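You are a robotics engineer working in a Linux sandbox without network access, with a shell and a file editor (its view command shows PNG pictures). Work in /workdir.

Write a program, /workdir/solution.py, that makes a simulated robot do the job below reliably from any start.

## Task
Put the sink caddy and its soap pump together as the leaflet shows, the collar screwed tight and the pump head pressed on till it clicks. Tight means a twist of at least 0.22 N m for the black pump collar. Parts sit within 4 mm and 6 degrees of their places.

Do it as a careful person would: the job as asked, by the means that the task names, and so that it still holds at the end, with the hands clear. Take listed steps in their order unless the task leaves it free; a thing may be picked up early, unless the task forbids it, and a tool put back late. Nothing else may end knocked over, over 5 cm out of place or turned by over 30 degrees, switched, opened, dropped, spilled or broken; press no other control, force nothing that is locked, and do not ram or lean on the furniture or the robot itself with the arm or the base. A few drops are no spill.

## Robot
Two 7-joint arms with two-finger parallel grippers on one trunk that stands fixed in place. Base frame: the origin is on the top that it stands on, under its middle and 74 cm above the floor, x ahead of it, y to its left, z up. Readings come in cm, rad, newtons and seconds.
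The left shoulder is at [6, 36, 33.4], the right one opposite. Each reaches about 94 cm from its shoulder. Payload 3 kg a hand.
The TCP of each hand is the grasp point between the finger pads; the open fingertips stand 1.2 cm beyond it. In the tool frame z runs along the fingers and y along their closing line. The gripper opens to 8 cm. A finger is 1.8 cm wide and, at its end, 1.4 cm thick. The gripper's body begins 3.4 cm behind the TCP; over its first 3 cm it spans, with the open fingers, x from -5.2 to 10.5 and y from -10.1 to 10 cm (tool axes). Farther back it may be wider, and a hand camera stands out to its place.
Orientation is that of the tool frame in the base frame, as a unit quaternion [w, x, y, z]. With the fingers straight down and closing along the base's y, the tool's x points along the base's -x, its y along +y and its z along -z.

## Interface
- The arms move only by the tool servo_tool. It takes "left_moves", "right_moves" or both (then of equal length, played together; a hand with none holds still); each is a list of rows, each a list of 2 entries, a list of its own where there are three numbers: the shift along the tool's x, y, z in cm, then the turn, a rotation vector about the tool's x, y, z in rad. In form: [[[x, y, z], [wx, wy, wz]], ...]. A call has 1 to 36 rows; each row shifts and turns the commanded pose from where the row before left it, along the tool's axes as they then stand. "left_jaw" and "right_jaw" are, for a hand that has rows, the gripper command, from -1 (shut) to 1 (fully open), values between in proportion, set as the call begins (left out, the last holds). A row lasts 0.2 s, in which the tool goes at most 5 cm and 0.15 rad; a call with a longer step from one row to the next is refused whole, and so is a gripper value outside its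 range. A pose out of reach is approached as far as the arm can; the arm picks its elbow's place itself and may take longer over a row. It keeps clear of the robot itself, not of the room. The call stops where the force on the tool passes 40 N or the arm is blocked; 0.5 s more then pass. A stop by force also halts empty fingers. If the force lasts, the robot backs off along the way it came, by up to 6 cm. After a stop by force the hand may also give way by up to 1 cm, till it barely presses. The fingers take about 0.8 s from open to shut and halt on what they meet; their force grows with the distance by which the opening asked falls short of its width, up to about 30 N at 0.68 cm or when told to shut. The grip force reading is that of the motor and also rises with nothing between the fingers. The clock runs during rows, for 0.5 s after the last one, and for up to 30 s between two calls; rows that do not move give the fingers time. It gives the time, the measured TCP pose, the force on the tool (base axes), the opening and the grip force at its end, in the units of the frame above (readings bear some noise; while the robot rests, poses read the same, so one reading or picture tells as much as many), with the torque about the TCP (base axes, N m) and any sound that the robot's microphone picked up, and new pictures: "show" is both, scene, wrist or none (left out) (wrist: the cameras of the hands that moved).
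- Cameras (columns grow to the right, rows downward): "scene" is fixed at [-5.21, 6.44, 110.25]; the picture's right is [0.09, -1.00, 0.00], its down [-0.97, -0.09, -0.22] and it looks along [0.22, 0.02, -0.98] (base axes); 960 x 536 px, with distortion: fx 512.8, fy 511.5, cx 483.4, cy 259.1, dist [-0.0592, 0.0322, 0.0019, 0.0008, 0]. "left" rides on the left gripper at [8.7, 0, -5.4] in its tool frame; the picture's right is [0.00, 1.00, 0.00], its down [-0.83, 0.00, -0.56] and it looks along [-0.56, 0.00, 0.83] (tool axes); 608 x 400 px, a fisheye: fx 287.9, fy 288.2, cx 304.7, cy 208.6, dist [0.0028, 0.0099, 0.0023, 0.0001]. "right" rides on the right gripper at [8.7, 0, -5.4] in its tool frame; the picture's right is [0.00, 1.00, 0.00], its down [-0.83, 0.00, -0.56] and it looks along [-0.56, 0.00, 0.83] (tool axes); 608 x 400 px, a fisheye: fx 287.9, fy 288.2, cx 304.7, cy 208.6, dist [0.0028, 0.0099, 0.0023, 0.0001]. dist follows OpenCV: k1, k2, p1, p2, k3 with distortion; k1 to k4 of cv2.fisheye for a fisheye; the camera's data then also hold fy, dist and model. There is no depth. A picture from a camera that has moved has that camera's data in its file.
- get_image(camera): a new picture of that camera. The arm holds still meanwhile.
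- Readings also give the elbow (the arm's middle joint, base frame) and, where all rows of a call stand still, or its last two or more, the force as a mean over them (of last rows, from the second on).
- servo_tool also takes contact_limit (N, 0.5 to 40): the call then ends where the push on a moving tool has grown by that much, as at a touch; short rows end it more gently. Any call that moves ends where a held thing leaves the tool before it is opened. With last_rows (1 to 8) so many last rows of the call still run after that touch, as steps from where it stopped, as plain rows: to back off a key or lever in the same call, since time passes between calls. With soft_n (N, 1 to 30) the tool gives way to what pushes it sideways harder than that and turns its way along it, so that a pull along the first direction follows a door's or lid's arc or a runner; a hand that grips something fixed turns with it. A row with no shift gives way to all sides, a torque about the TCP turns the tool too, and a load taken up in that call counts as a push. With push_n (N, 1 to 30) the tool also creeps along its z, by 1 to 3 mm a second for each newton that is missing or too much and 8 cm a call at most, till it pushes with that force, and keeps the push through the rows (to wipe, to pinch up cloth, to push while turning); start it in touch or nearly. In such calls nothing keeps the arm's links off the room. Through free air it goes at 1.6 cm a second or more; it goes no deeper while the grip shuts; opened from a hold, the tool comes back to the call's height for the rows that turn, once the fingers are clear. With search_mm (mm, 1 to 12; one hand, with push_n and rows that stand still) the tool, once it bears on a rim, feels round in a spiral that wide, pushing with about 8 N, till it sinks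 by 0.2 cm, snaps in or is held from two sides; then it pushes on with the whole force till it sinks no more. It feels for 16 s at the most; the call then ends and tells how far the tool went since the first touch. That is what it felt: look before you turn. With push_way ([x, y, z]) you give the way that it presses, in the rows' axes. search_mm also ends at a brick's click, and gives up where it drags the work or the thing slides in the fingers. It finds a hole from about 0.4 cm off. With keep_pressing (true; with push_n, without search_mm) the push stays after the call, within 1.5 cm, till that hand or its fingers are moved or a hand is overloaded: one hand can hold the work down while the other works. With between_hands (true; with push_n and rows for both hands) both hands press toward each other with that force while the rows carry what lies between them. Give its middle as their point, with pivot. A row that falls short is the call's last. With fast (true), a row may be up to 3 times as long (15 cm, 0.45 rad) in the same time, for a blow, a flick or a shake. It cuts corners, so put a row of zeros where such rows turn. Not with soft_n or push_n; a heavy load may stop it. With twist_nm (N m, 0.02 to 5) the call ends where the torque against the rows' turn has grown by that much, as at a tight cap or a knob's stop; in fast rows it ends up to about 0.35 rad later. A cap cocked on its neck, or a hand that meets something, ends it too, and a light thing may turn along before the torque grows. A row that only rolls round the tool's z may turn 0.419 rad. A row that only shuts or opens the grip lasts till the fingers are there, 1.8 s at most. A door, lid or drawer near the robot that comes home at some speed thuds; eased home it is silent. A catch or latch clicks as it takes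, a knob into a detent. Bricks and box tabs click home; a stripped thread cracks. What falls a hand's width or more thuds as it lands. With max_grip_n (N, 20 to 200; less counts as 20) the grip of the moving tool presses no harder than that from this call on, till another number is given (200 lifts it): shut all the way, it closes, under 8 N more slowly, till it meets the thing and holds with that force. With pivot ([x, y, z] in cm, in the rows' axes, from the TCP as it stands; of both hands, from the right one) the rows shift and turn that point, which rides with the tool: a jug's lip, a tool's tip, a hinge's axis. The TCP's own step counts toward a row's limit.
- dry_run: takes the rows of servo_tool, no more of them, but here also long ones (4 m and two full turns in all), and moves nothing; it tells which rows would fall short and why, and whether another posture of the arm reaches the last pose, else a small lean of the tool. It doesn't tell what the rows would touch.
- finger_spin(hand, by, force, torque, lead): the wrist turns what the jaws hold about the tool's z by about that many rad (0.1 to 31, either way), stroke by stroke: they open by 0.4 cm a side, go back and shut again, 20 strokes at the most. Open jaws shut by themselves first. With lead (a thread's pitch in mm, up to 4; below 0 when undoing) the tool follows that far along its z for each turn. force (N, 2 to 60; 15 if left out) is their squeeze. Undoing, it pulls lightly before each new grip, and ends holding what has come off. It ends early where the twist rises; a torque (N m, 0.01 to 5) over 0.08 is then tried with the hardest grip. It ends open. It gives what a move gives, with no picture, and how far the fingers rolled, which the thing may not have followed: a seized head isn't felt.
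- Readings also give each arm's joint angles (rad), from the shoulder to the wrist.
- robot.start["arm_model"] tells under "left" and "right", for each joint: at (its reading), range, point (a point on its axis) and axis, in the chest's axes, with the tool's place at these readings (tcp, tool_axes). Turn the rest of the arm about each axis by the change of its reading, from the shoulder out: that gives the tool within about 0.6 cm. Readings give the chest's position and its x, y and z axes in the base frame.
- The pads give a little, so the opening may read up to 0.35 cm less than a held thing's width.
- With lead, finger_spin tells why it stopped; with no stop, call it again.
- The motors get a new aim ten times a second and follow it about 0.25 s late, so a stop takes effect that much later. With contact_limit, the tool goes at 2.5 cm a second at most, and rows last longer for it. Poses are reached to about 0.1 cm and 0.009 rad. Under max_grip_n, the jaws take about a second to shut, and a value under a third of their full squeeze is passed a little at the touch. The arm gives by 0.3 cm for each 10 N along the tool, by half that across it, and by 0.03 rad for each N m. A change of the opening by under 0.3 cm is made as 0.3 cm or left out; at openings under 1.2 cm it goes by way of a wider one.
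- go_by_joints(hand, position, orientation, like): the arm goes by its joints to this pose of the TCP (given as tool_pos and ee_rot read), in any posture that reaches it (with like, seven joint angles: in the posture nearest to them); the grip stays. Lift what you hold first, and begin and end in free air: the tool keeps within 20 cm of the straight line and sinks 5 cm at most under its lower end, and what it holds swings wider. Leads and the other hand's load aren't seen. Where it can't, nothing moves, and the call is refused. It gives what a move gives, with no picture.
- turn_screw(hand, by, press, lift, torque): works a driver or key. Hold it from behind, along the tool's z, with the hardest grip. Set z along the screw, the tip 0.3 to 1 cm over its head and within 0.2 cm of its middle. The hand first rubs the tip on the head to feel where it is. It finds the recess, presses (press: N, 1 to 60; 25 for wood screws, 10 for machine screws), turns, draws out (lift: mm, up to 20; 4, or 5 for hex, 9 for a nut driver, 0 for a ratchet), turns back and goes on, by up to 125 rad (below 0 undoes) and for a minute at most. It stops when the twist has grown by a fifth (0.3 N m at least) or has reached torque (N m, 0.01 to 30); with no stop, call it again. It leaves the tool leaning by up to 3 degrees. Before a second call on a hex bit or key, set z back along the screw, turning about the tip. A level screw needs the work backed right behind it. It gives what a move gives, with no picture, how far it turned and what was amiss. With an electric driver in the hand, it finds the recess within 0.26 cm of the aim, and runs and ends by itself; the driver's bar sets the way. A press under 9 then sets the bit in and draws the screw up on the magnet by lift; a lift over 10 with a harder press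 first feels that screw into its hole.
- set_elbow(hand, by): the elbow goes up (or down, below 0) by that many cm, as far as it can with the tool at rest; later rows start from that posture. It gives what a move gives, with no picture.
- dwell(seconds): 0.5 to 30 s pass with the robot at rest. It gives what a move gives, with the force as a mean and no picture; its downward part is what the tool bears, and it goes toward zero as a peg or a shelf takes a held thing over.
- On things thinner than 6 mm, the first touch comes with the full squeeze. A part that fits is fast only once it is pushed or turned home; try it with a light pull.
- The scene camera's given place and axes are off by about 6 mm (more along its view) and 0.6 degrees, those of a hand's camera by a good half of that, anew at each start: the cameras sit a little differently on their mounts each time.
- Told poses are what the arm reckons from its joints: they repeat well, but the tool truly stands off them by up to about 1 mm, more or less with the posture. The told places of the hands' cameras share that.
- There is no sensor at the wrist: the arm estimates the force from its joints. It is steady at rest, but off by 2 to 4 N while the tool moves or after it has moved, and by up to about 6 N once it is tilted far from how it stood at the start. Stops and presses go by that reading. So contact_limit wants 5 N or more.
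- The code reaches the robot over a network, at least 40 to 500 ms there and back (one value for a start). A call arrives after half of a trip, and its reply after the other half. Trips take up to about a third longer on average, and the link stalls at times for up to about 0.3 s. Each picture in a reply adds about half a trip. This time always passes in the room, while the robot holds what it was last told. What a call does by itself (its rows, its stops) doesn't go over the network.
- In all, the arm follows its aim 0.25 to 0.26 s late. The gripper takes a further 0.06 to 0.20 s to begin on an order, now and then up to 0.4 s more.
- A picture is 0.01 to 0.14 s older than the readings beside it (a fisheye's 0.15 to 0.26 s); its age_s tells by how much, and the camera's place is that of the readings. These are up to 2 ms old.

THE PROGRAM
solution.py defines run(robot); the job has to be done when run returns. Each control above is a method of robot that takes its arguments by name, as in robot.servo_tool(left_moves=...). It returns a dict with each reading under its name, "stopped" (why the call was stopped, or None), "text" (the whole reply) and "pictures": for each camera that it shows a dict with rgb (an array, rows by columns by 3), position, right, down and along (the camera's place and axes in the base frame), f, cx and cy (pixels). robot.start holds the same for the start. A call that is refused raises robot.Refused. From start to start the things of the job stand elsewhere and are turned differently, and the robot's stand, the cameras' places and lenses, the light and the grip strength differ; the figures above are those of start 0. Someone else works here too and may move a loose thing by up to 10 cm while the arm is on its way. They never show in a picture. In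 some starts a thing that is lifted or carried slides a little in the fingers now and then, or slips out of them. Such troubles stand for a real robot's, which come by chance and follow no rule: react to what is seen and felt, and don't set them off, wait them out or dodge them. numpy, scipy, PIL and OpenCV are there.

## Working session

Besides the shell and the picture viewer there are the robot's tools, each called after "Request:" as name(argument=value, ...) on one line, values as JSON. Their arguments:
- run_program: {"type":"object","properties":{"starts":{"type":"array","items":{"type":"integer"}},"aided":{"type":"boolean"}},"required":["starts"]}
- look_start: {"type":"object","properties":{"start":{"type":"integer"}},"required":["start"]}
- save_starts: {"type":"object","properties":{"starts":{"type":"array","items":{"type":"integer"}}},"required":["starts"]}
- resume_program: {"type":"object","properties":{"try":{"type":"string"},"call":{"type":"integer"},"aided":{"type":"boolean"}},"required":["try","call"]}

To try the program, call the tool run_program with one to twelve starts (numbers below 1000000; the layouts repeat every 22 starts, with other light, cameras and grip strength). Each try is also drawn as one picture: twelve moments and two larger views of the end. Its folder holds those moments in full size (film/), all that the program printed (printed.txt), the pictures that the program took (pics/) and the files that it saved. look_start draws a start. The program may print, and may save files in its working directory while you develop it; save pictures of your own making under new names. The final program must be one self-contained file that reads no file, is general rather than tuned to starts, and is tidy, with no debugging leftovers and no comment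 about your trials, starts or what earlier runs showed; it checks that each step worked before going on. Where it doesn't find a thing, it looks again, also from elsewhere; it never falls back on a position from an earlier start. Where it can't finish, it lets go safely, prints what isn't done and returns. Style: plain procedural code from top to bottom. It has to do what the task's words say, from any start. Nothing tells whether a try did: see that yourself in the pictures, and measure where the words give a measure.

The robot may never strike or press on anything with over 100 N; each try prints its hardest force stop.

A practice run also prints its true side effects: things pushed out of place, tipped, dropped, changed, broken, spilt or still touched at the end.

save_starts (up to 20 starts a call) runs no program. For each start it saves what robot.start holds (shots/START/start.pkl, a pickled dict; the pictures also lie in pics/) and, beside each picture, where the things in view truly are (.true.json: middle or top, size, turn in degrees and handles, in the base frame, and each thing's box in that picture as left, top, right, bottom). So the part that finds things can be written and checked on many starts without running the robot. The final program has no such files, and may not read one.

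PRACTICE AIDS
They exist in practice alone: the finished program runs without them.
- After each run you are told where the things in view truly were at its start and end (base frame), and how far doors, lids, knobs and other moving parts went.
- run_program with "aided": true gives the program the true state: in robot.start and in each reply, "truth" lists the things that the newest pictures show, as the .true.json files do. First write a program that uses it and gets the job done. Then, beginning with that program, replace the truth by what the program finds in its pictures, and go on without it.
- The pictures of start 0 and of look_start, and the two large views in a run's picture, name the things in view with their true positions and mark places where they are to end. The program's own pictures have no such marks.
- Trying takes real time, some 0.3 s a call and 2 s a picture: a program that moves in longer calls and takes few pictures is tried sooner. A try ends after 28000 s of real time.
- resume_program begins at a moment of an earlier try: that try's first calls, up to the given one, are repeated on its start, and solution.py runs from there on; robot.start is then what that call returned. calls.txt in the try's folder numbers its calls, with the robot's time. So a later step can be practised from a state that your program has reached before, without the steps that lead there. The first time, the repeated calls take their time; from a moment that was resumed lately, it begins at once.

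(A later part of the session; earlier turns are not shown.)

View /tmp/a.png

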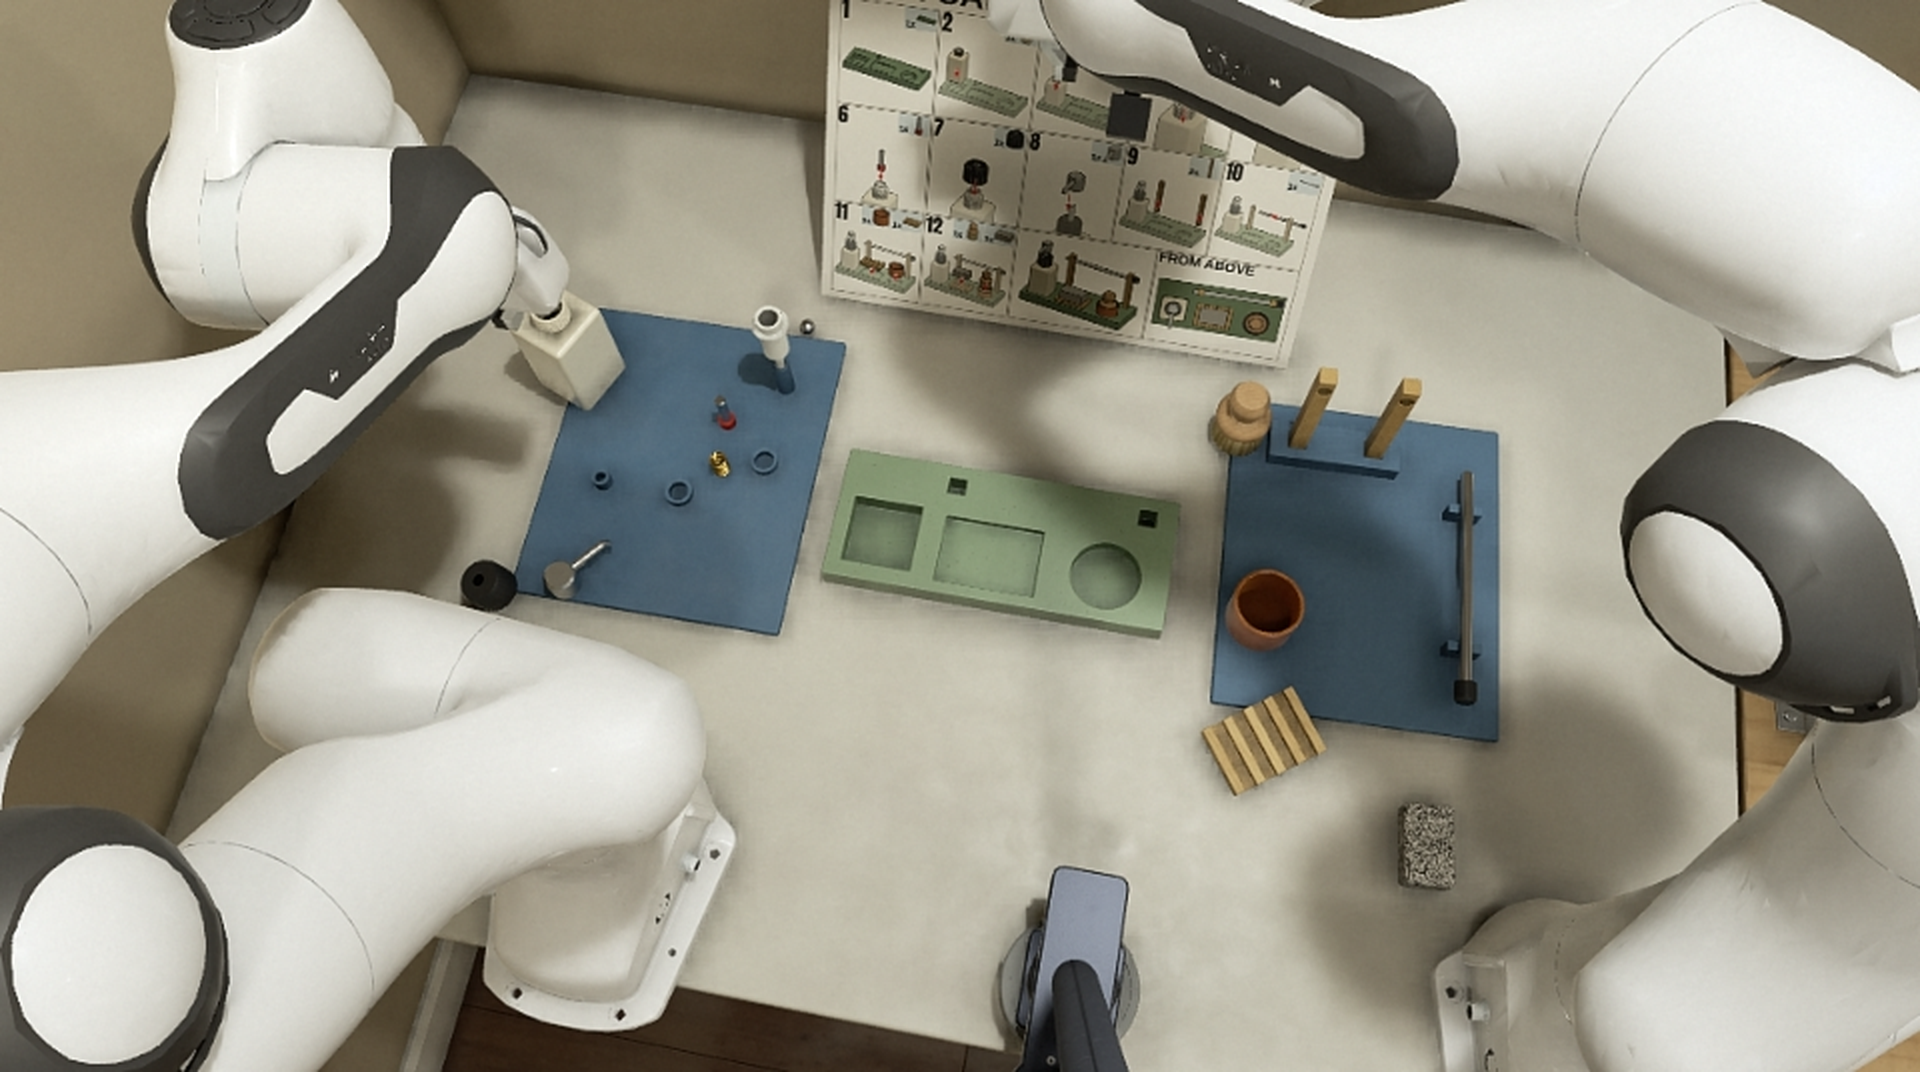

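View /tmp/b.png

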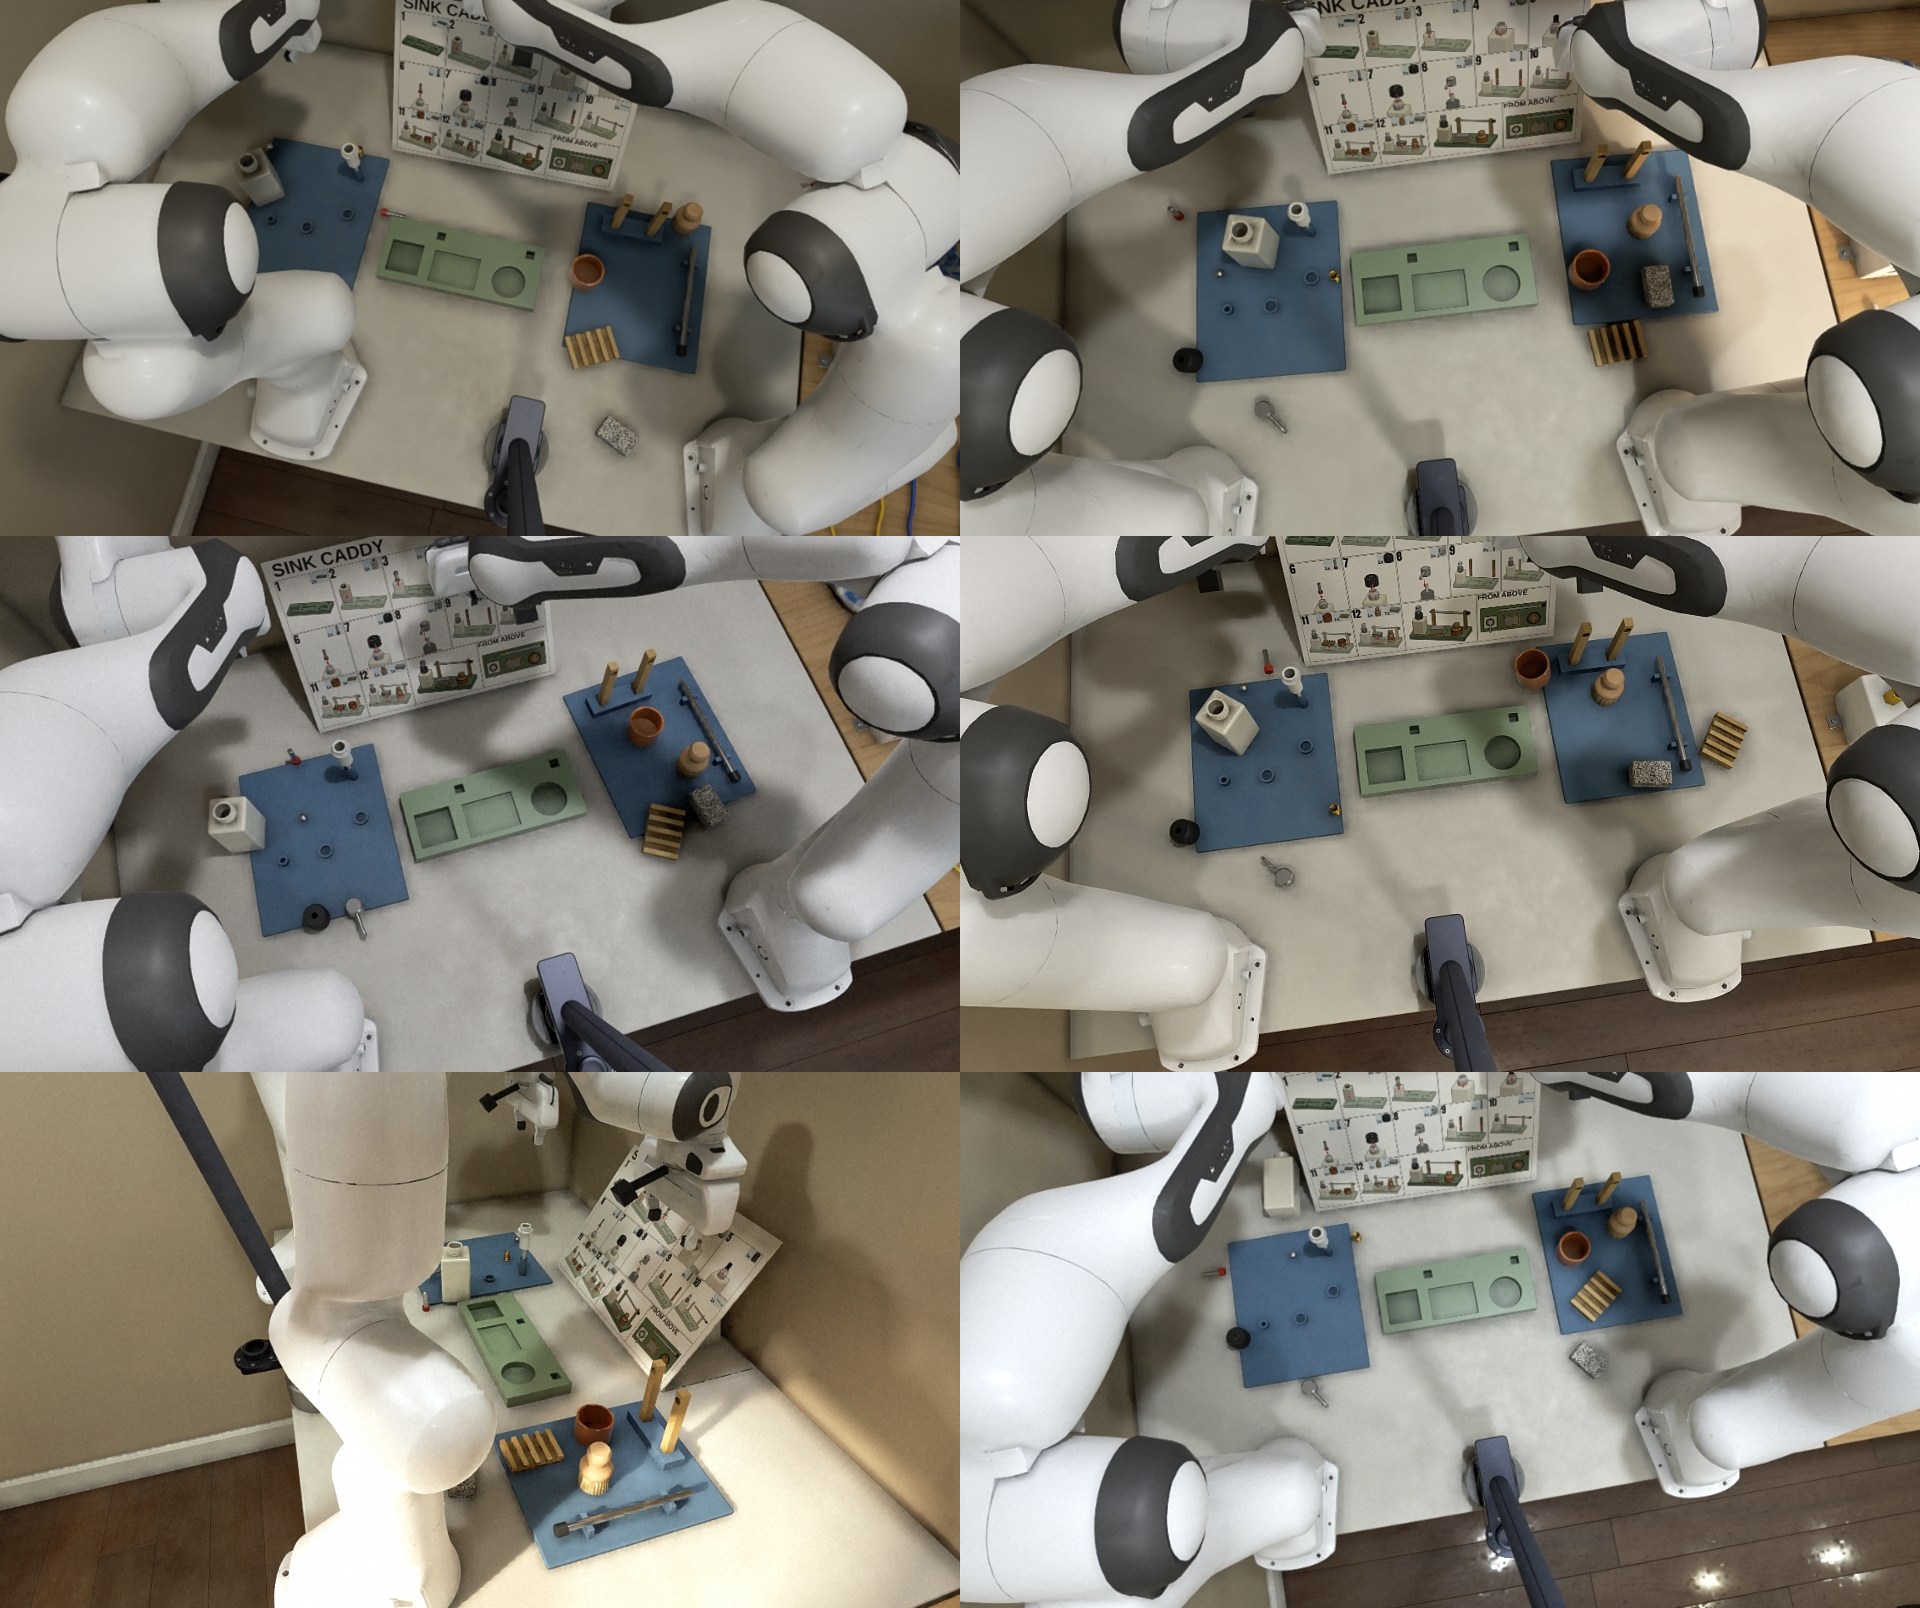

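```bash
mkdir -p /workdir/dev; cd /workdir; cat > dev/base.py <<'EOF'
import numpy as np, cv2, json, os, pickle
from scipy.spatial.transform import Rotation as Rot
def quat_R(q): return Rot.from_quat([q[1],q[2],q[3],q[0]]).as_matrix()
def R_quat(R):
    q=Rot.from_matrix(R).as_quat(); return [float(q[3]),float(q[0]),float(q[1]),float(q[2])]
def rv(v): return Rot.from_rotvec(np.asarray(v,float)).as_matrix()
DOWN=np.diag([-1.,1,-1])
def down(yaw=0,pitch=0): return rv([0,0,np.radians(yaw)])@rv([0,-np.radians(pitch),0])@DOWN
S={}
def pose(h): return np.array(S['r'][h+'_tool_pos'],float),quat_R(S['r'][h+'_ee_rot'])
def rows_to(p0,R0,p1,R1,step=4.0,turn=0.13):
    w=Rot.from_matrix(R0.T@R1).as_rotvec()
    n=max(1,int(np.ceil(max(np.linalg.norm(p1-p0)/step,np.linalg.norm(w)/turn))))
    rows=[];R=R0
    for i in range(n):
        rows.append([(R.T@(p1-p0)/n).tolist(),(w/n).tolist()]);R=R@rv(w/n)
    return rows
def move(robot,h,p,R=None,jaw=None,step=4.0,**kw):
    p0,R0=pose(h)
    if R is None:R=R0
    rows=rows_to(p0,R0,np.array(p,float),R,step)
    while rows:
        a={h+'_moves':rows[:36]};rows=rows[36:]
        if jaw is not None:a[h+'_jaw']=jaw
        S['r']=r=robot.servo_tool(**a,**kw)
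        if r['stopped']: print('STOP',r['stopped']);break
    q,Q=pose(h)
    print(h,'to',np.round(p,2),'err',np.round(q-p,2),np.round(np.degrees(Rot.from_matrix(Q@R.T).as_rotvec()),2),'F',r[h+'_contact_force'],'j',r[h+'_joint angles'])
    return r
CAMP=np.array([8.7,0,-5.4])
def cam_to(robot,h,c,R):
    return move(robot,h,np.array(c)-R@CAMP,R)
EOF
cat dev/base.py > solution.py; cat >> solution.py <<'EOF'
def run(robot):
    S['r']=robot.start
    print(os.getcwd(), os.listdir('.'), os.path.exists('/workdir/dev/base.py'))
    print([a for a in dir(robot) if not a.startswith('_')])
    print(robot.start.get('truth'))
    move(robot,'right',[50,0,38],down(0))
    # leaflet centre 63.8,5.5,13.3
    n=np.array([-0.81,0,0.59]);u=np.array([0.59,0,0.81])
    c=np.array([63.8,5.5,13.3])
    R=down(0,20)
    cam_to(robot,'right',c+n*28,R); r=robot.get_image(camera='right'); print(r['text']); print(r.keys())
    for v in (7,-1,-8):
        for y in (12,0,-12):
            cam_to(robot,'right',c+n*14+u*v+[0,y,0],R); robot.get_image(camera='right')
    move(robot,'right',[45,-25,35],down(0))
    robot.get_image(camera='scene')
EOF
```

```text
(no output)
```

Request:
run_program(starts=[0], aided=true)

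```text
start 0: the program ran to its end; ended at 23 s after 23 calls; force stops 0; side effects: none; picture: runs/004_start0/film.png
truly, at the start (base frame, cm): square soap bottle middle [35.6, 48.0, 6.3], turned 75.0 degrees; white pump barrel middle [46.7, 26.8, 6.7], turned -89.0 degrees; steel valve ball middle [49.2, 31.7, 1.5], turned 37.0 degrees; pump spring middle [26.1, 23.2, 1.9], turned -16.0 degrees; pump plunger middle [35.7, 35.2, 3.0], turned -1.0 degrees; square rail post middle [46.9, -18.1, 7.5], turned -2.0 degrees; square rail post middle [46.7, -24.5, 7.5], turned -2.0 degrees; steel cloth rail middle [35.5, -32.0, 2.7], turned -92.0 degrees; slatted drip grid middle [23.1, -17.6, 1.4], turned 96.0 degrees; scouring stone middle [9.2, -21.1, 1.3], turned -164.0 degrees; orange brush cup middle [40.2, -16.2, 2.9], turned -18.0 degrees; wooden palm brush middle [38.2, -25.3, 4.5], turned -92.0 degrees; black pump collar middle [22.9, 36.8, 1.9], turned -4.0 degrees; steel pump head middle [17.1, 43.4, 1.2], turned 161.0 degrees; caddy leaflet middle [63.8, 5.5, 13.3], turned -89.0 degrees; blue pump board middle [38.1, 33.9, 2.5], turned -89.0 degrees
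truly, at the end (base frame, cm): square soap bottle middle [35.6, 48.0, 6.3], turned 75.0 degrees; white pump barrel middle [46.7, 26.8, 6.7], turned -89.0 degrees; steel valve ball middle [49.2, 31.7, 1.5], turned 37.0 degrees; pump spring middle [26.1, 23.2, 1.9], turned -16.0 degrees; pump plunger middle [35.7, 35.2, 3.0], turned -1.0 degrees; square rail post middle [46.9, -18.1, 7.5], turned -2.0 degrees; square rail post middle [46.7, -24.5, 7.5], turned -2.0 degrees; steel cloth rail middle [35.5, -32.0, 2.7], turned -92.0 degrees; slatted drip grid middle [23.1, -17.6, 1.4], turned 96.0 degrees; scouring stone middle [9.2, -21.1, 1.3], turned -164.0 degrees; orange brush cup middle [40.2, -16.2, 2.9], turned -18.0 degrees; wooden palm brush middle [38.2, -25.3, 4.5], turned -92.0 degrees; black pump collar middle [22.9, 36.8, 1.9], turned -4.0 degrees; steel pump head middle [17.1, 43.4, 1.2], turned 161.0 degrees; blue caddy board middle [37.2, -24.0, 1.4], turned -92.0 degrees; blue pump board middle [38.1, 33.9, 2.5], turned -89.0 degrees
.0, 'tilt': 0, 'foot_top_z': [0.8, 5.0]}, {'name': 'wooden palm brush', 'centre': [38.2, -25.3, 4.5], 'size': [4.6, 4.6, 7.3], 'yaw': -92.0, 'tilt': 0, 'foot_top_z': [0.8, 8.1]}, {'name': 'black pump collar', 'centre': [22.9, 36.8, 1.9], 'size': [3.7, 3.7, 2.8], 'yaw': -4.0, 'tilt': 16, 'foot_top_z': [0.0, 3.8]}, {'name': 'steel pump head', 'centre': [17.1, 43.4, 1.2], 'size': [2.6, 6.3, 2.4], 'yaw': 161.0, 'tilt': 0, 'foot_top_z': [0.0, 2.4]}, {'name': 'caddy leaflet', 'centre': [63.8, 5.5, 13.3], 'size': [42.0, 19.3, 26.5], 'yaw': -89.0, 'tilt': 0, 'foot_top_z': [0.0, 26.5]}, {'name': 'blue pump board', 'centre': [38.1, 33.9, 2.5], 'size': [23.0, 27.6, 5.0], 'yaw': -89.0, 'tilt': 0, 'foot_top_z': [0.0, 5.0]}]
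right to [50  0 38] err [-0.06 -0.08 -0.03] [ 0.   -0.23  0.  ] F [0.4, 2.1, -0.7] j [0.555, 0.028, 0.133, 1.911, -0.007, 1.201, 0.689]
right to [51.14  5.5  27.72] err [-0.04  0.13  0.07] [-0.23  0.19 -0.04] F [0.3, 0.6, 1.1] j [0.637, 0.155, 0.152, 2.089, -0.428, 0.698, 1.086]
taken
dict_keys(['stopped', 'text', 'taken', 'truth', 'pictures'])
right to [66.61 17.5  25.13] err [ 0.08 -0.03  0.05] [ 0.13  0.3  -0.09] F [1.2, 0.8, -0.6] j [0.681, 0.813, 0.133, 1.136, -0.401, 0.977, 0.951]
right to [66.61  5.5  25.13] err [-0.09  0.   -0.02] [ 0.41 -0.51  0.31] F [1.8, 2.0, 1.7] j [0.525, 0.513, 0.12, 1.648, -0.396, 0.721, 0.883]
right to [66.61 -6.5  25.13] err [ 0.01 -0.03 -0.02] [-0.34  0.08 -0.06] F [-0.8, 1.9, 0.7] j [0.374, 0.335, 0.103, 1.929, -0.346, 0.595, 0.726]
right to [61.89 17.5  18.65] err [ 0.02  0.09 -0.02] [-0.15  0.08 -0.49] F [-0.3, 1.9, 2.5] j [0.728, 0.756, 0.099, 1.398, -0.45, 0.796, 1.086]
right to [61.89  5.5  18.65] err [ 0.07 -0.03 -0.01] [ 0.3  -0.04  0.29] F [1.7, 2.6, 1.0] j [0.585, 0.506, 0.079, 1.831, -0.463, 0.567, 1.005]
right to [61.89 -6.5  18.65] err [ 0.06 -0.05  0.06] [ 0.3  -0.04  0.29] F [0.3, 0.8, -0.2] j [0.431, 0.337, 0.054, 2.115, -0.443, 0.407, 0.857]
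right to [57.76 17.5  12.98] err [ 0.01  0.03 -0.18] [-0.5   0.19 -0.44] F [1.4, 1.2, 0.4] j [0.791, 0.756, 0.054, 1.548, -0.492, 0.663, 1.194]
right to [57.76  5.5  12.98] err [ 0.11 -0.04 -0.04] [ 0.24 -0.04  0.62] F [1.6, 1.1, 1.5] j [0.668, 0.532, 0.01, 1.953, -0.541, 0.431, 1.136]
right to [57.76 -6.5  12.98] err [-0.09 -0.09 -0.  ] [ 0.06 -0.15 -0.34] F [0.6, 0.7, 0.2] j [0.515, 0.377, -0.024, 2.227, -0.614, 0.276, 1.072]
right to [ 45 -25  35] err [0.03 0.14 0.15] [-0.23  0.    0.11] F [2.6, 2.7, -1.1] j [0.271, -0.449, 0.009, 2.478, 0.0, 1.114, 0.278]
```

```bash
cd /workdir/runs/004_start0; ls . pics film; head -c 900 printed.txt; cat calls.txt | head -8; python3 -c "
from PIL import Image
import glob
fs=sorted(glob.glob('pics/*_right.png'))
fs=[f for f in fs if not f.startswith('pics/000')]
print(fs)
Image.open(fs[0]).rotate(180).resize((1216,800),Image.LANCZOS).save('/tmp/a.png')
W=Image.new('RGB',(608*3,1200))
for i,f in enumerate(fs[1:10]): W.paste(Image.open(f).rotate(180),((i%3)*608,(i//3)*400))
W.save('/tmp/b.png')
"
```

```text
.:
calls.txt
film
film.png
pics
printed.txt
solution.py

film:
00_0s.png
01_5s.png
02_5s.png
03_11s.png
04_11s.png
05_17s.png
06_17s.png
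07_23s.png
08_23s.png
09_23s.png
10_23s.png
11_23s.png

pics:
000_left.json
000_left.png
000_right.json
000_right.png
000_scene.json
000_scene.png
003_right.json
003_right.png
005_right.json
005_right.png
008_right.json
008_right.png
010_right.json
010_right.png
013_right.json
013_right.png
015_right.json
015_right.png
017_right.json
017_right.png
020_right.json
020_right.png
022_right.json
022_right.png
024_right.json
024_right.png
027_scene.json
027_scene.png
/workdir/runs/004_start0 ['.link', 'solution.py', 'printed.txt', 'pics'] True
['Refused', 'start']
[{'name': 'square soap bottle', 'centre': [35.6, 48.0, 6.3], 'size': [5.6, 5.6, 11.6], 'yaw': 75.0, 'tilt': 14, 'foot_top_z': [0.0, 12.6]}, {'name': 'white pump barrel', 'centre': [46.7, 26.8, 6.7], 'size': [2.9, 2.9, 11.8], 'yaw': -89.0, 'tilt': 0, 'foot_top_z': [0.8, 12.6]}, {'name': 'steel valve ball', 'centre': [49.2, 31.7, 1.5], 'size': [1.4, 1.4, 1.4], 'yaw': 37.0, 'tilt': 0, 'foot_top_z': [0.8, 2.2]}, {'name': 'pump spring', 'centre': [26.1, 23.2, 1.9], 'size': [1.5, 1.5, 2.2], 'yaw': -16.0, 'tilt': 0, 'foot_top_z': [0.8, 3.0]}, {'name': 'pump plunger', 'centre': [35.7, 35.2, 3.0], 'size': [1.5, 1.5, 4.4], 'yaw': -1.0, 'tilt': 0, 'foot_top_z': [0.8, 5.2]}, {'name': 'square rail post', 'centre': [46.9, -18.1, 7.5], 'size': [1.4, 1.4, 13.0], 'yaw': -2.0, 'tilt': 0, 'foot_top_z': [1.0, 1 1.7 s servo_tool
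2 3.0 s servo_tool
3 3.2 s get_image
4 5.0 s servo_tool
5 5.1 s get_image
6 6.5 s servo_tool
7 6.7 s get_image
8 8.3 s servo_tool
['pics/003_right.png', 'pics/005_right.png', 'pics/008_right.png', 'pics/010_right.png', 'pics/013_right.png', 'pics/015_right.png', 'pics/017_right.png', 'pics/020_right.png', 'pics/022_right.png', 'pics/024_right.png']
```

View /tmp/b.png

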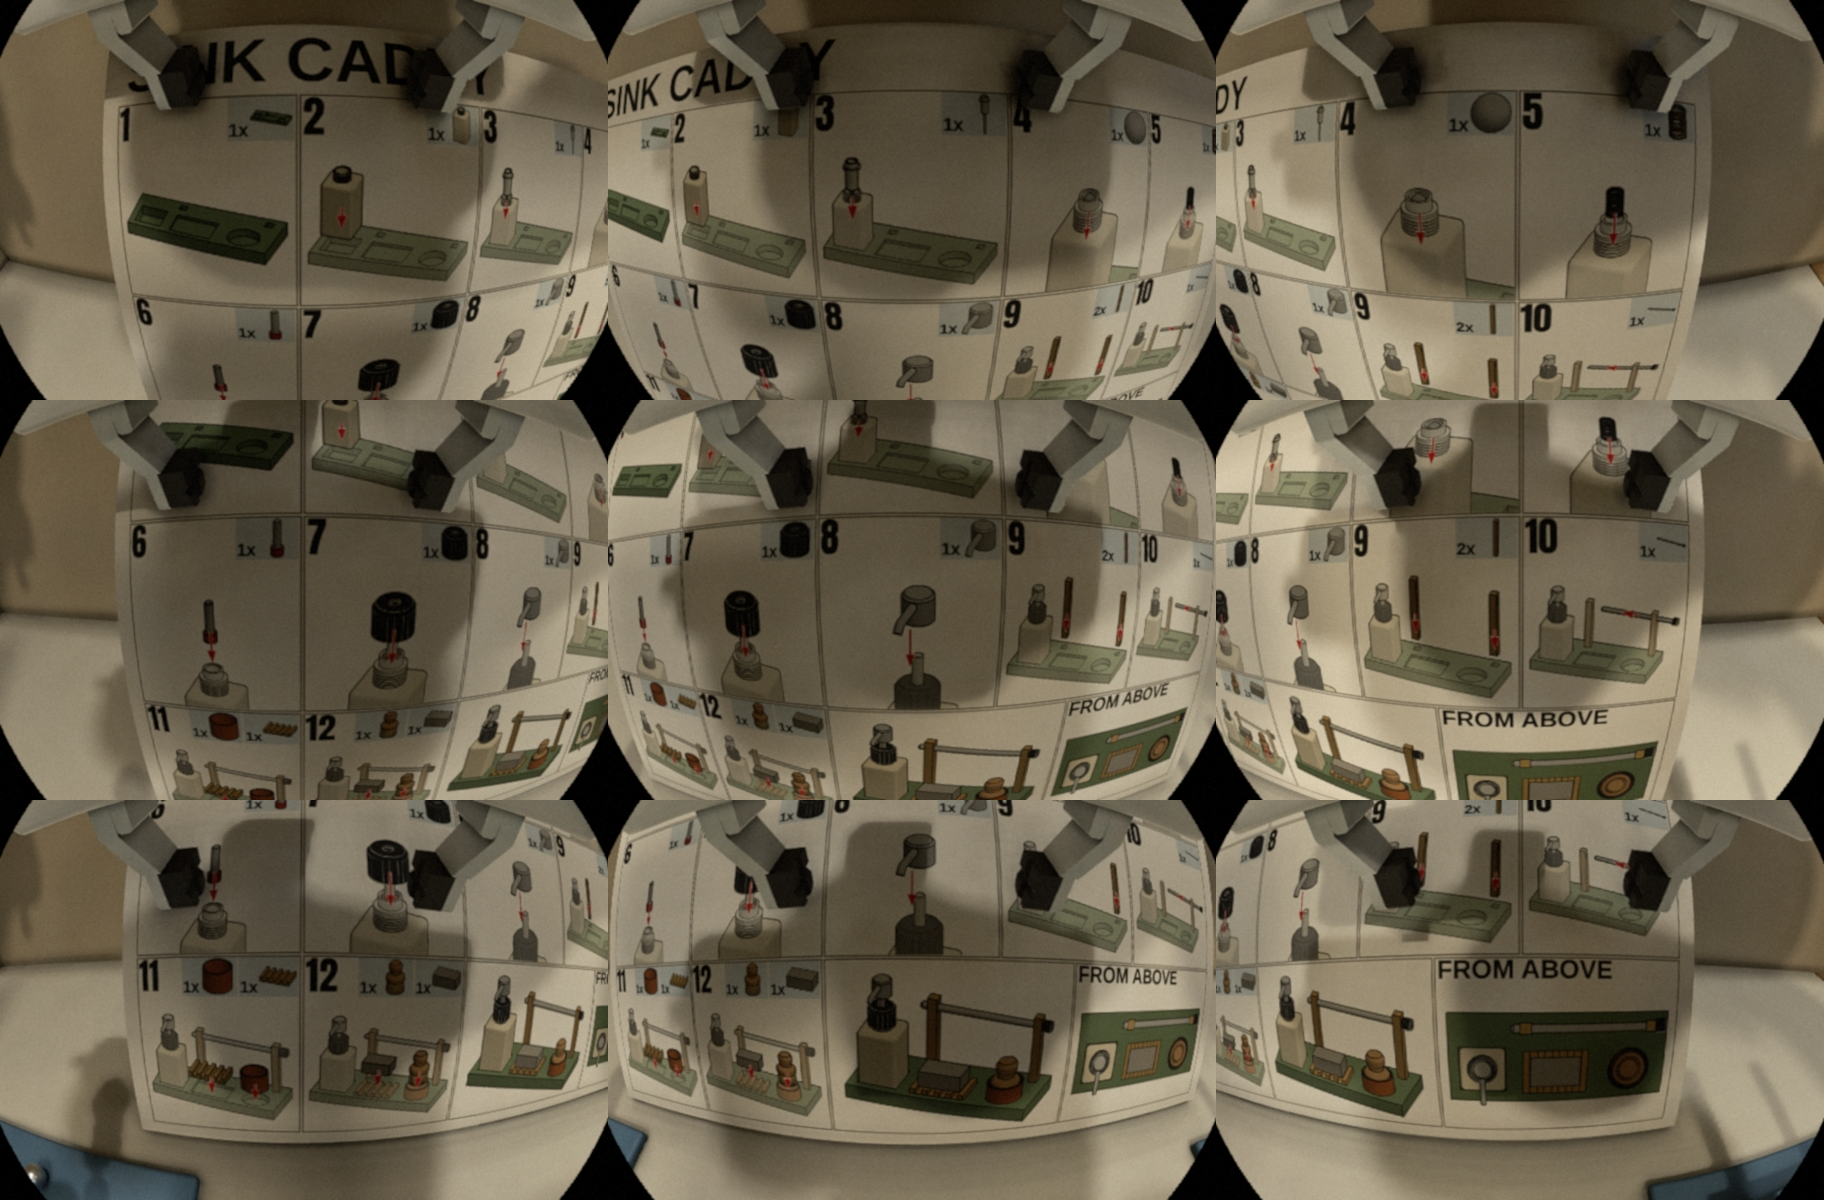

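View /workdir/runs/004_start0/film.png

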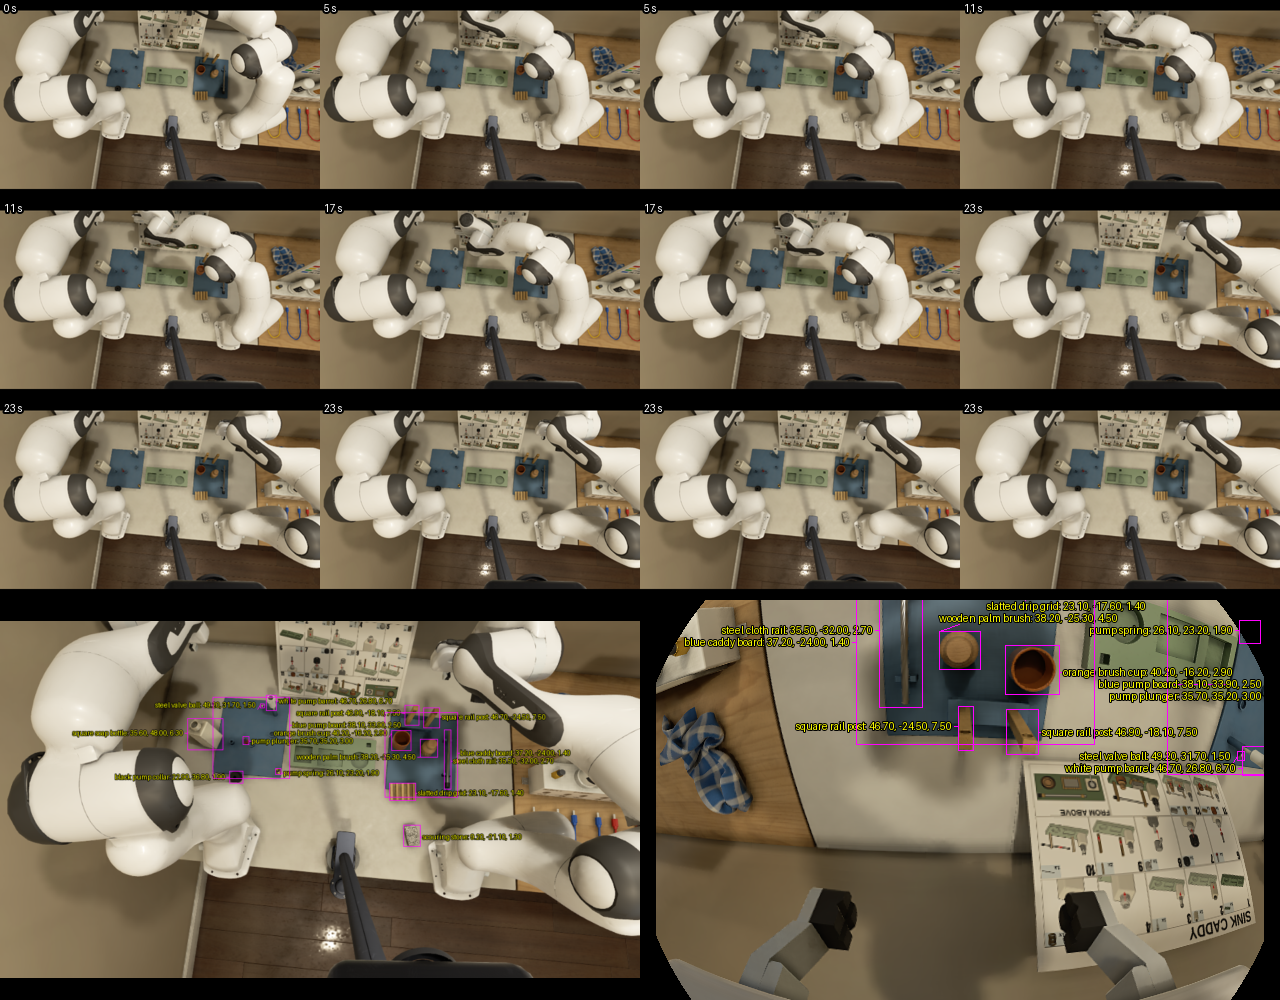

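```bash
cd /workdir; cat >> dev/base.py <<'EOF'
ALONG=np.array([-0.5623,0,0.8269])
def look(robot,h,t,d,yaw,pitch,safe=24):
    R=down(yaw,pitch)
    c=np.array(t,float)-R@ALONG*d
    p=c-R@CAMP
    p0,R0=pose(h)
    if np.linalg.norm(p-p0)>3 and safe:
        if p0[2]<safe: move(robot,h,[p0[0],p0[1],safe])
        move(robot,h,[p[0],p[1],max(safe,p[2])],R)
    move(robot,h,p,R)
    return snap(robot,h)
N=[0]
def snap(robot,h):
    r=robot.get_image(camera=h)
    pic=r['pictures'][h]
    pickle.dump(dict(pic=pic,r={k:v for k,v in S['r'].items() if k!='pictures'},truth=r.get('truth'),hand=h),open('v%03d.pkl'%N[0],'wb'));print('snap',N[0]);N[0]+=1
    return pic
EOF
cat dev/base.py > solution.py; cat >> solution.py <<'EOF'
def run(robot):
    S['r']=robot.start
    h='right'
    move(robot,'right',[50,0,38],down(0))
    n=np.array([-0.81,0,0.59]);u=np.array([0.59,0,0.81])
    c=np.array([64.7,10.1,13.3])
    R=down(0,20)
    for y in (-3.5,-14):
        cam_to(robot,'right',c+n*11+u*-10.5+[0,y,0],R); snap(robot,h)
    move(robot,'right',[45,0,25])
    look(robot,h,[34,10,2],24,0,-30)   #2 base
    look(robot,h,[34,10,2],20,0,10)   #3 base
    look(robot,h,[34,2,2],16,0,0)   #4 base
    look(robot,h,[47.3,-15,10],17,0,25)   #5 posts
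    look(robot,h,[47.3,-15,8],22,0,-10)   #6 posts
    look(robot,h,[36.7,-27,2.7],20,-90,0)   #7 rail
    look(robot,h,[31.3,-11,2.9],16,0,0)   #8 cup
    look(robot,h,[21.2,-12.2,1.2],15,30,-20)   #9 grid
    look(robot,h,[47.7,-7.3,4.5],18,-30,10)   #10 brush
    move(robot,h,[45,-25,30],down(0))
    h='left'
    look(robot,h,[43.1,49.8,9],17,0,20)  #11 bottle
    look(robot,h,[43.1,49.8,11.5],15,0,-15)  #12 bottle
    look(robot,h,[45.2,31.9,9],16,0,20)  #13 barrel
    look(robot,h,[45.2,31.9,12],14,0,-20)  #14 barrel
    look(robot,h,[38.5,35.8,2.5],14,-90,5)  #15 plunger spring
    look(robot,h,[25.4,44.5,2],14,-30,-5)  #16 head
    look(robot,h,[51.5,31.5,0.7],20,-30,-30)  #17 ball
    move(robot,'left',[38,18,26],down(0))
    look(robot,'right',[38,18,29],26,90,50,safe=0)  #18 gripper
    move(robot,'left',[38,18,26],down(90))
    snap(robot,'right') #19
    move(robot,'left',[38,18,26],down(90),jaw=-0.5)
    robot.dwell(seconds=1)
    snap(robot,'right') #20
    snap(robot,'left') #21
EOF
```

```text
(no output)
```

Request:
run_program(starts=[15], aided=true)

```text
start 15: the program ran to its end; ended at 109 s after 78 calls; force stops 2, the hardest at 40 N; side effects: pressed on wallx+ with the arm or base; picture: runs/005_start15/film.png
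truly, at the start (base frame, cm): square soap bottle middle [43.1, 49.8, 6.6], turned -112.0 degrees; white pump barrel middle [45.2, 31.9, 6.7], turned -89.0 degrees; steel valve ball middle [51.5, 31.5, 0.7], turned -76.0 degrees; pump spring middle [36.4, 35.5, 1.9], turned 27.0 degrees; pump plunger middle [40.8, 36.1, 3.0], turned 84.0 degrees; square rail post middle [47.2, -12.2, 7.5], turned 2.0 degrees; square rail post middle [47.4, -18.6, 7.5], turned 2.0 degrees; steel cloth rail middle [36.7, -26.9, 2.7], turned -88.0 degrees; slatted drip grid middle [21.2, -12.2, 1.2], turned -54.0 degrees; scouring stone middle [15.2, -25.3, 1.3], turned 4.0 degrees; orange brush cup middle [31.3, -10.9, 2.9], turned 147.0 degrees; wooden palm brush middle [47.7, -7.3, 4.5], turned 104.0 degrees; black pump collar middle [22.4, 51.7, 1.8], turned 41.0 degrees; steel pump head middle [25.4, 44.5, 2.0], turned 52.0 degrees; caddy leaflet middle [64.7, 10.1, 13.3], turned -90.0 degrees; blue pump board middle [36.6, 39.0, 2.5], turned -89.0 degrees
truly, at the end (base frame, cm): square soap bottle middle [43.1, 49.8, 6.6], turned -112.0 degrees; white pump barrel middle [45.2, 31.9, 6.7], turned -89.0 degrees; steel valve ball middle [51.5, 31.5, 0.7], turned -76.0 degrees; pump spring middle [36.4, 35.5, 1.9], turned 27.0 degrees; pump plunger middle [40.8, 36.1, 3.0], turned 84.0 degrees; square rail post middle [47.2, -12.2, 7.5], turned 2.0 degrees; square rail post middle [47.4, -18.6, 7.5], turned 2.0 degrees; steel cloth rail middle [36.7, -26.9, 2.7], turned -88.0 degrees; slatted drip grid middle [21.2, -12.2, 1.2], turned -54.0 degrees; scouring stone middle [15.2, -25.3, 1.3], turned 4.0 degrees; orange brush cup middle [31.3, -10.9, 2.9], turned 147.0 degrees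; wooden palm brush middle [47.7, -7.3, 4.5], turned 104.0 degrees; black pump collar middle [22.4, 51.7, 1.8], turned 41.0 degrees; steel pump head middle [25.4, 44.5, 2.0], turned 52.0 degrees; green caddy base middle [34.0, 10.8, 1.2], turned -90.0 degrees; blue pump board middle [36.6, 39.0, 2.5], turned -89.0 degrees
.059, -0.499, 2.337, 0.003, 1.201, 0.091]
left to [48.09 31.9  17.52] err [-0.05  0.   -0.04] [0.08 0.15 0.45] F [0.1, 0.0, 0.4] j [0.576, 0.077, -0.49, 2.386, 0.077, 1.042, 0.038]
snap 14
left to [48.04 31.9  24.  ] err [0.02 0.01 0.03] [ 0.   -0.11 -0.  ] F [1.0, -0.6, -0.4] j [0.569, -0.058, -0.482, 2.335, 0.007, 1.206, 0.096]
left to [38.5  35.51 24.  ] err [ 0.05 -0.03 -0.06] [-0.27 -0.09 -0.24] F [0.5, 0.1, 0.1] j [0.611, -0.71, -0.705, 2.864, -0.443, 0.902, -1.253]
left to [38.5  35.51  8.73] err [-0.12  0.1   0.06] [ 0.06  0.4  -0.1 ] F [0.1, -0.1, 1.8] j [1.192, -0.086, -1.239, 2.951, 0.021, 0.229, -1.639]
snap 15
left to [38.38 35.61 24.  ] err [-0.03  0.   -0.01] [ 0.08 -0.08  0.  ] F [1.2, -0.5, 0.5] j [0.62, -0.721, -0.714, 2.864, -0.461, 0.92, -1.236]
left to [26.58 43.82 24.  ] err [-0.06 -0.1   0.  ] [-0.17 -0.09  0.21] F [1.4, -0.4, -0.4] j [0.531, -1.48, -0.916, 3.033, -0.916, 1.63, -0.075]
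left to [26.58 43.82  8.08] err [-0.07 -0.07 14.27] [-0.18 -0.09 -0.04] F [1.4, 1.5, 0.3] j [0.672, -1.716, -1.087, 3.032, -1.096, 1.85, 0.052]
snap 16
left to [26.51 43.75 24.  ] err [-0.04 -0.02  0.08] [0.03 0.11 0.  ] F [1.3, 0.6, -0.8] j [0.668, -1.658, -0.998, 3.009, -1.007, 1.815, 0.033]
STOP stopped in row 3 (left hand): the arm was blocked (forearm on something outside); the commanded pose is now the measured one
left to [54.41 29.82 24.  ] err [-26.28  11.75  -0.48] [-12.04 -19.84   1.04] F [0.2, 0.1, 0.0] j [0.728, -1.454, -0.983, 2.988, -0.949, 1.656, 0.091]
STOP stopped in row 2 (left hand): the arm was blocked (forearm on something outside); the commanded pose is now the measured one
left to [54.41 29.82 11.62] err [-25.65  10.37  10.97] [-11.98 -18.72   2.01] F [-0.2, 0.2, -0.6] j [0.747, -1.333, -0.983, 2.986, -0.918, 1.553, 0.119]
snap 17
STOP stopped in row 3 (left hand): the arm was blocked (forearm on something outside); the commanded pose is now the measured one
left to [38 18 26] err [-7.47 18.28 -2.75] [  0.58   6.58 -22.39] F [0.6, -0.1, 0.9] j [0.841, -1.201, -0.92, 2.965, -0.829, 1.415, 0.297]
right to [38.    1.86 34.81] err [-0.05 -0.08 -0.02] [-0.17  0.03 -0.07] F [2.5, 0.2, 0.1] j [1.845, -0.702, -1.066, 2.674, 0.126, 0.216, -0.988]
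snap 18
left to [38 18 26] err [ 0.05 -0.04 -0.01] [0.   0.   0.32] F [0.5, 0.4, 0.2] j [0.487, -0.457, 0.026, 2.735, 0.017, 0.866, 2.075]
snap 19
left to [38 18 26] err [-0.04  0.04 -0.03] [ 0.08  0.08 -0.32] F [0.3, 0.0, 1.0] j [0.457, -0.463, 0.056, 2.74, 0.035, 0.864, 2.051]
snap 20
snap 21
```

```bash
cd /workdir; cat > dev/sheet.py <<'EOF'
import sys,pickle,numpy as np,cv2
# sheet.py dir cols scale ids...   (id or id:x0,y0,w,h after 180 rotation)
d=sys.argv[1];cols=int(sys.argv[2]);sc=float(sys.argv[3]);ims=[]
for a in sys.argv[4:]:
    i,*c=a.split(':')
    im=pickle.load(open(f'{d}/v{int(i):03d}.pkl','rb'))['pic']['rgb'][::-1,::-1]
    if c:
        x,y,w,h=map(int,c[0].split(','));im=im[y:y+h,x:x+w]
    im=im.astype(np.float32);im=np.clip(im/np.percentile(im,99.5),0,1)**0.8*255
    im=cv2.resize(im.astype(np.uint8),None,fx=sc,fy=sc,interpolation=cv2.INTER_CUBIC)
    cv2.putText(im,i,(4,16),0,0.6,(255,255,0),2);ims.append(im)
H=max(i.shape[0] for i in ims);W=max(i.shape[1] for i in ims)
out=np.zeros((H*((len(ims)+cols-1)//cols),W*cols,3),np.uint8)
for k,i in enumerate(ims): out[k//cols*H:k//cols*H+i.shape[0],k%cols*W:k%cols*W+i.shape[1]]=i
cv2.imwrite('/tmp/a.png',out[...,::-1])
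EOF
python3 dev/sheet.py runs/005_start15 3 1 0 1 2 3 4 5 6 7 8 9 10 11; cp /tmp/a.png /tmp/b.png;  python3 dev/sheet.py runs/005_start15 3 1 12 13 14 15 16 18 19 20 21
```

```text
(no output)
```

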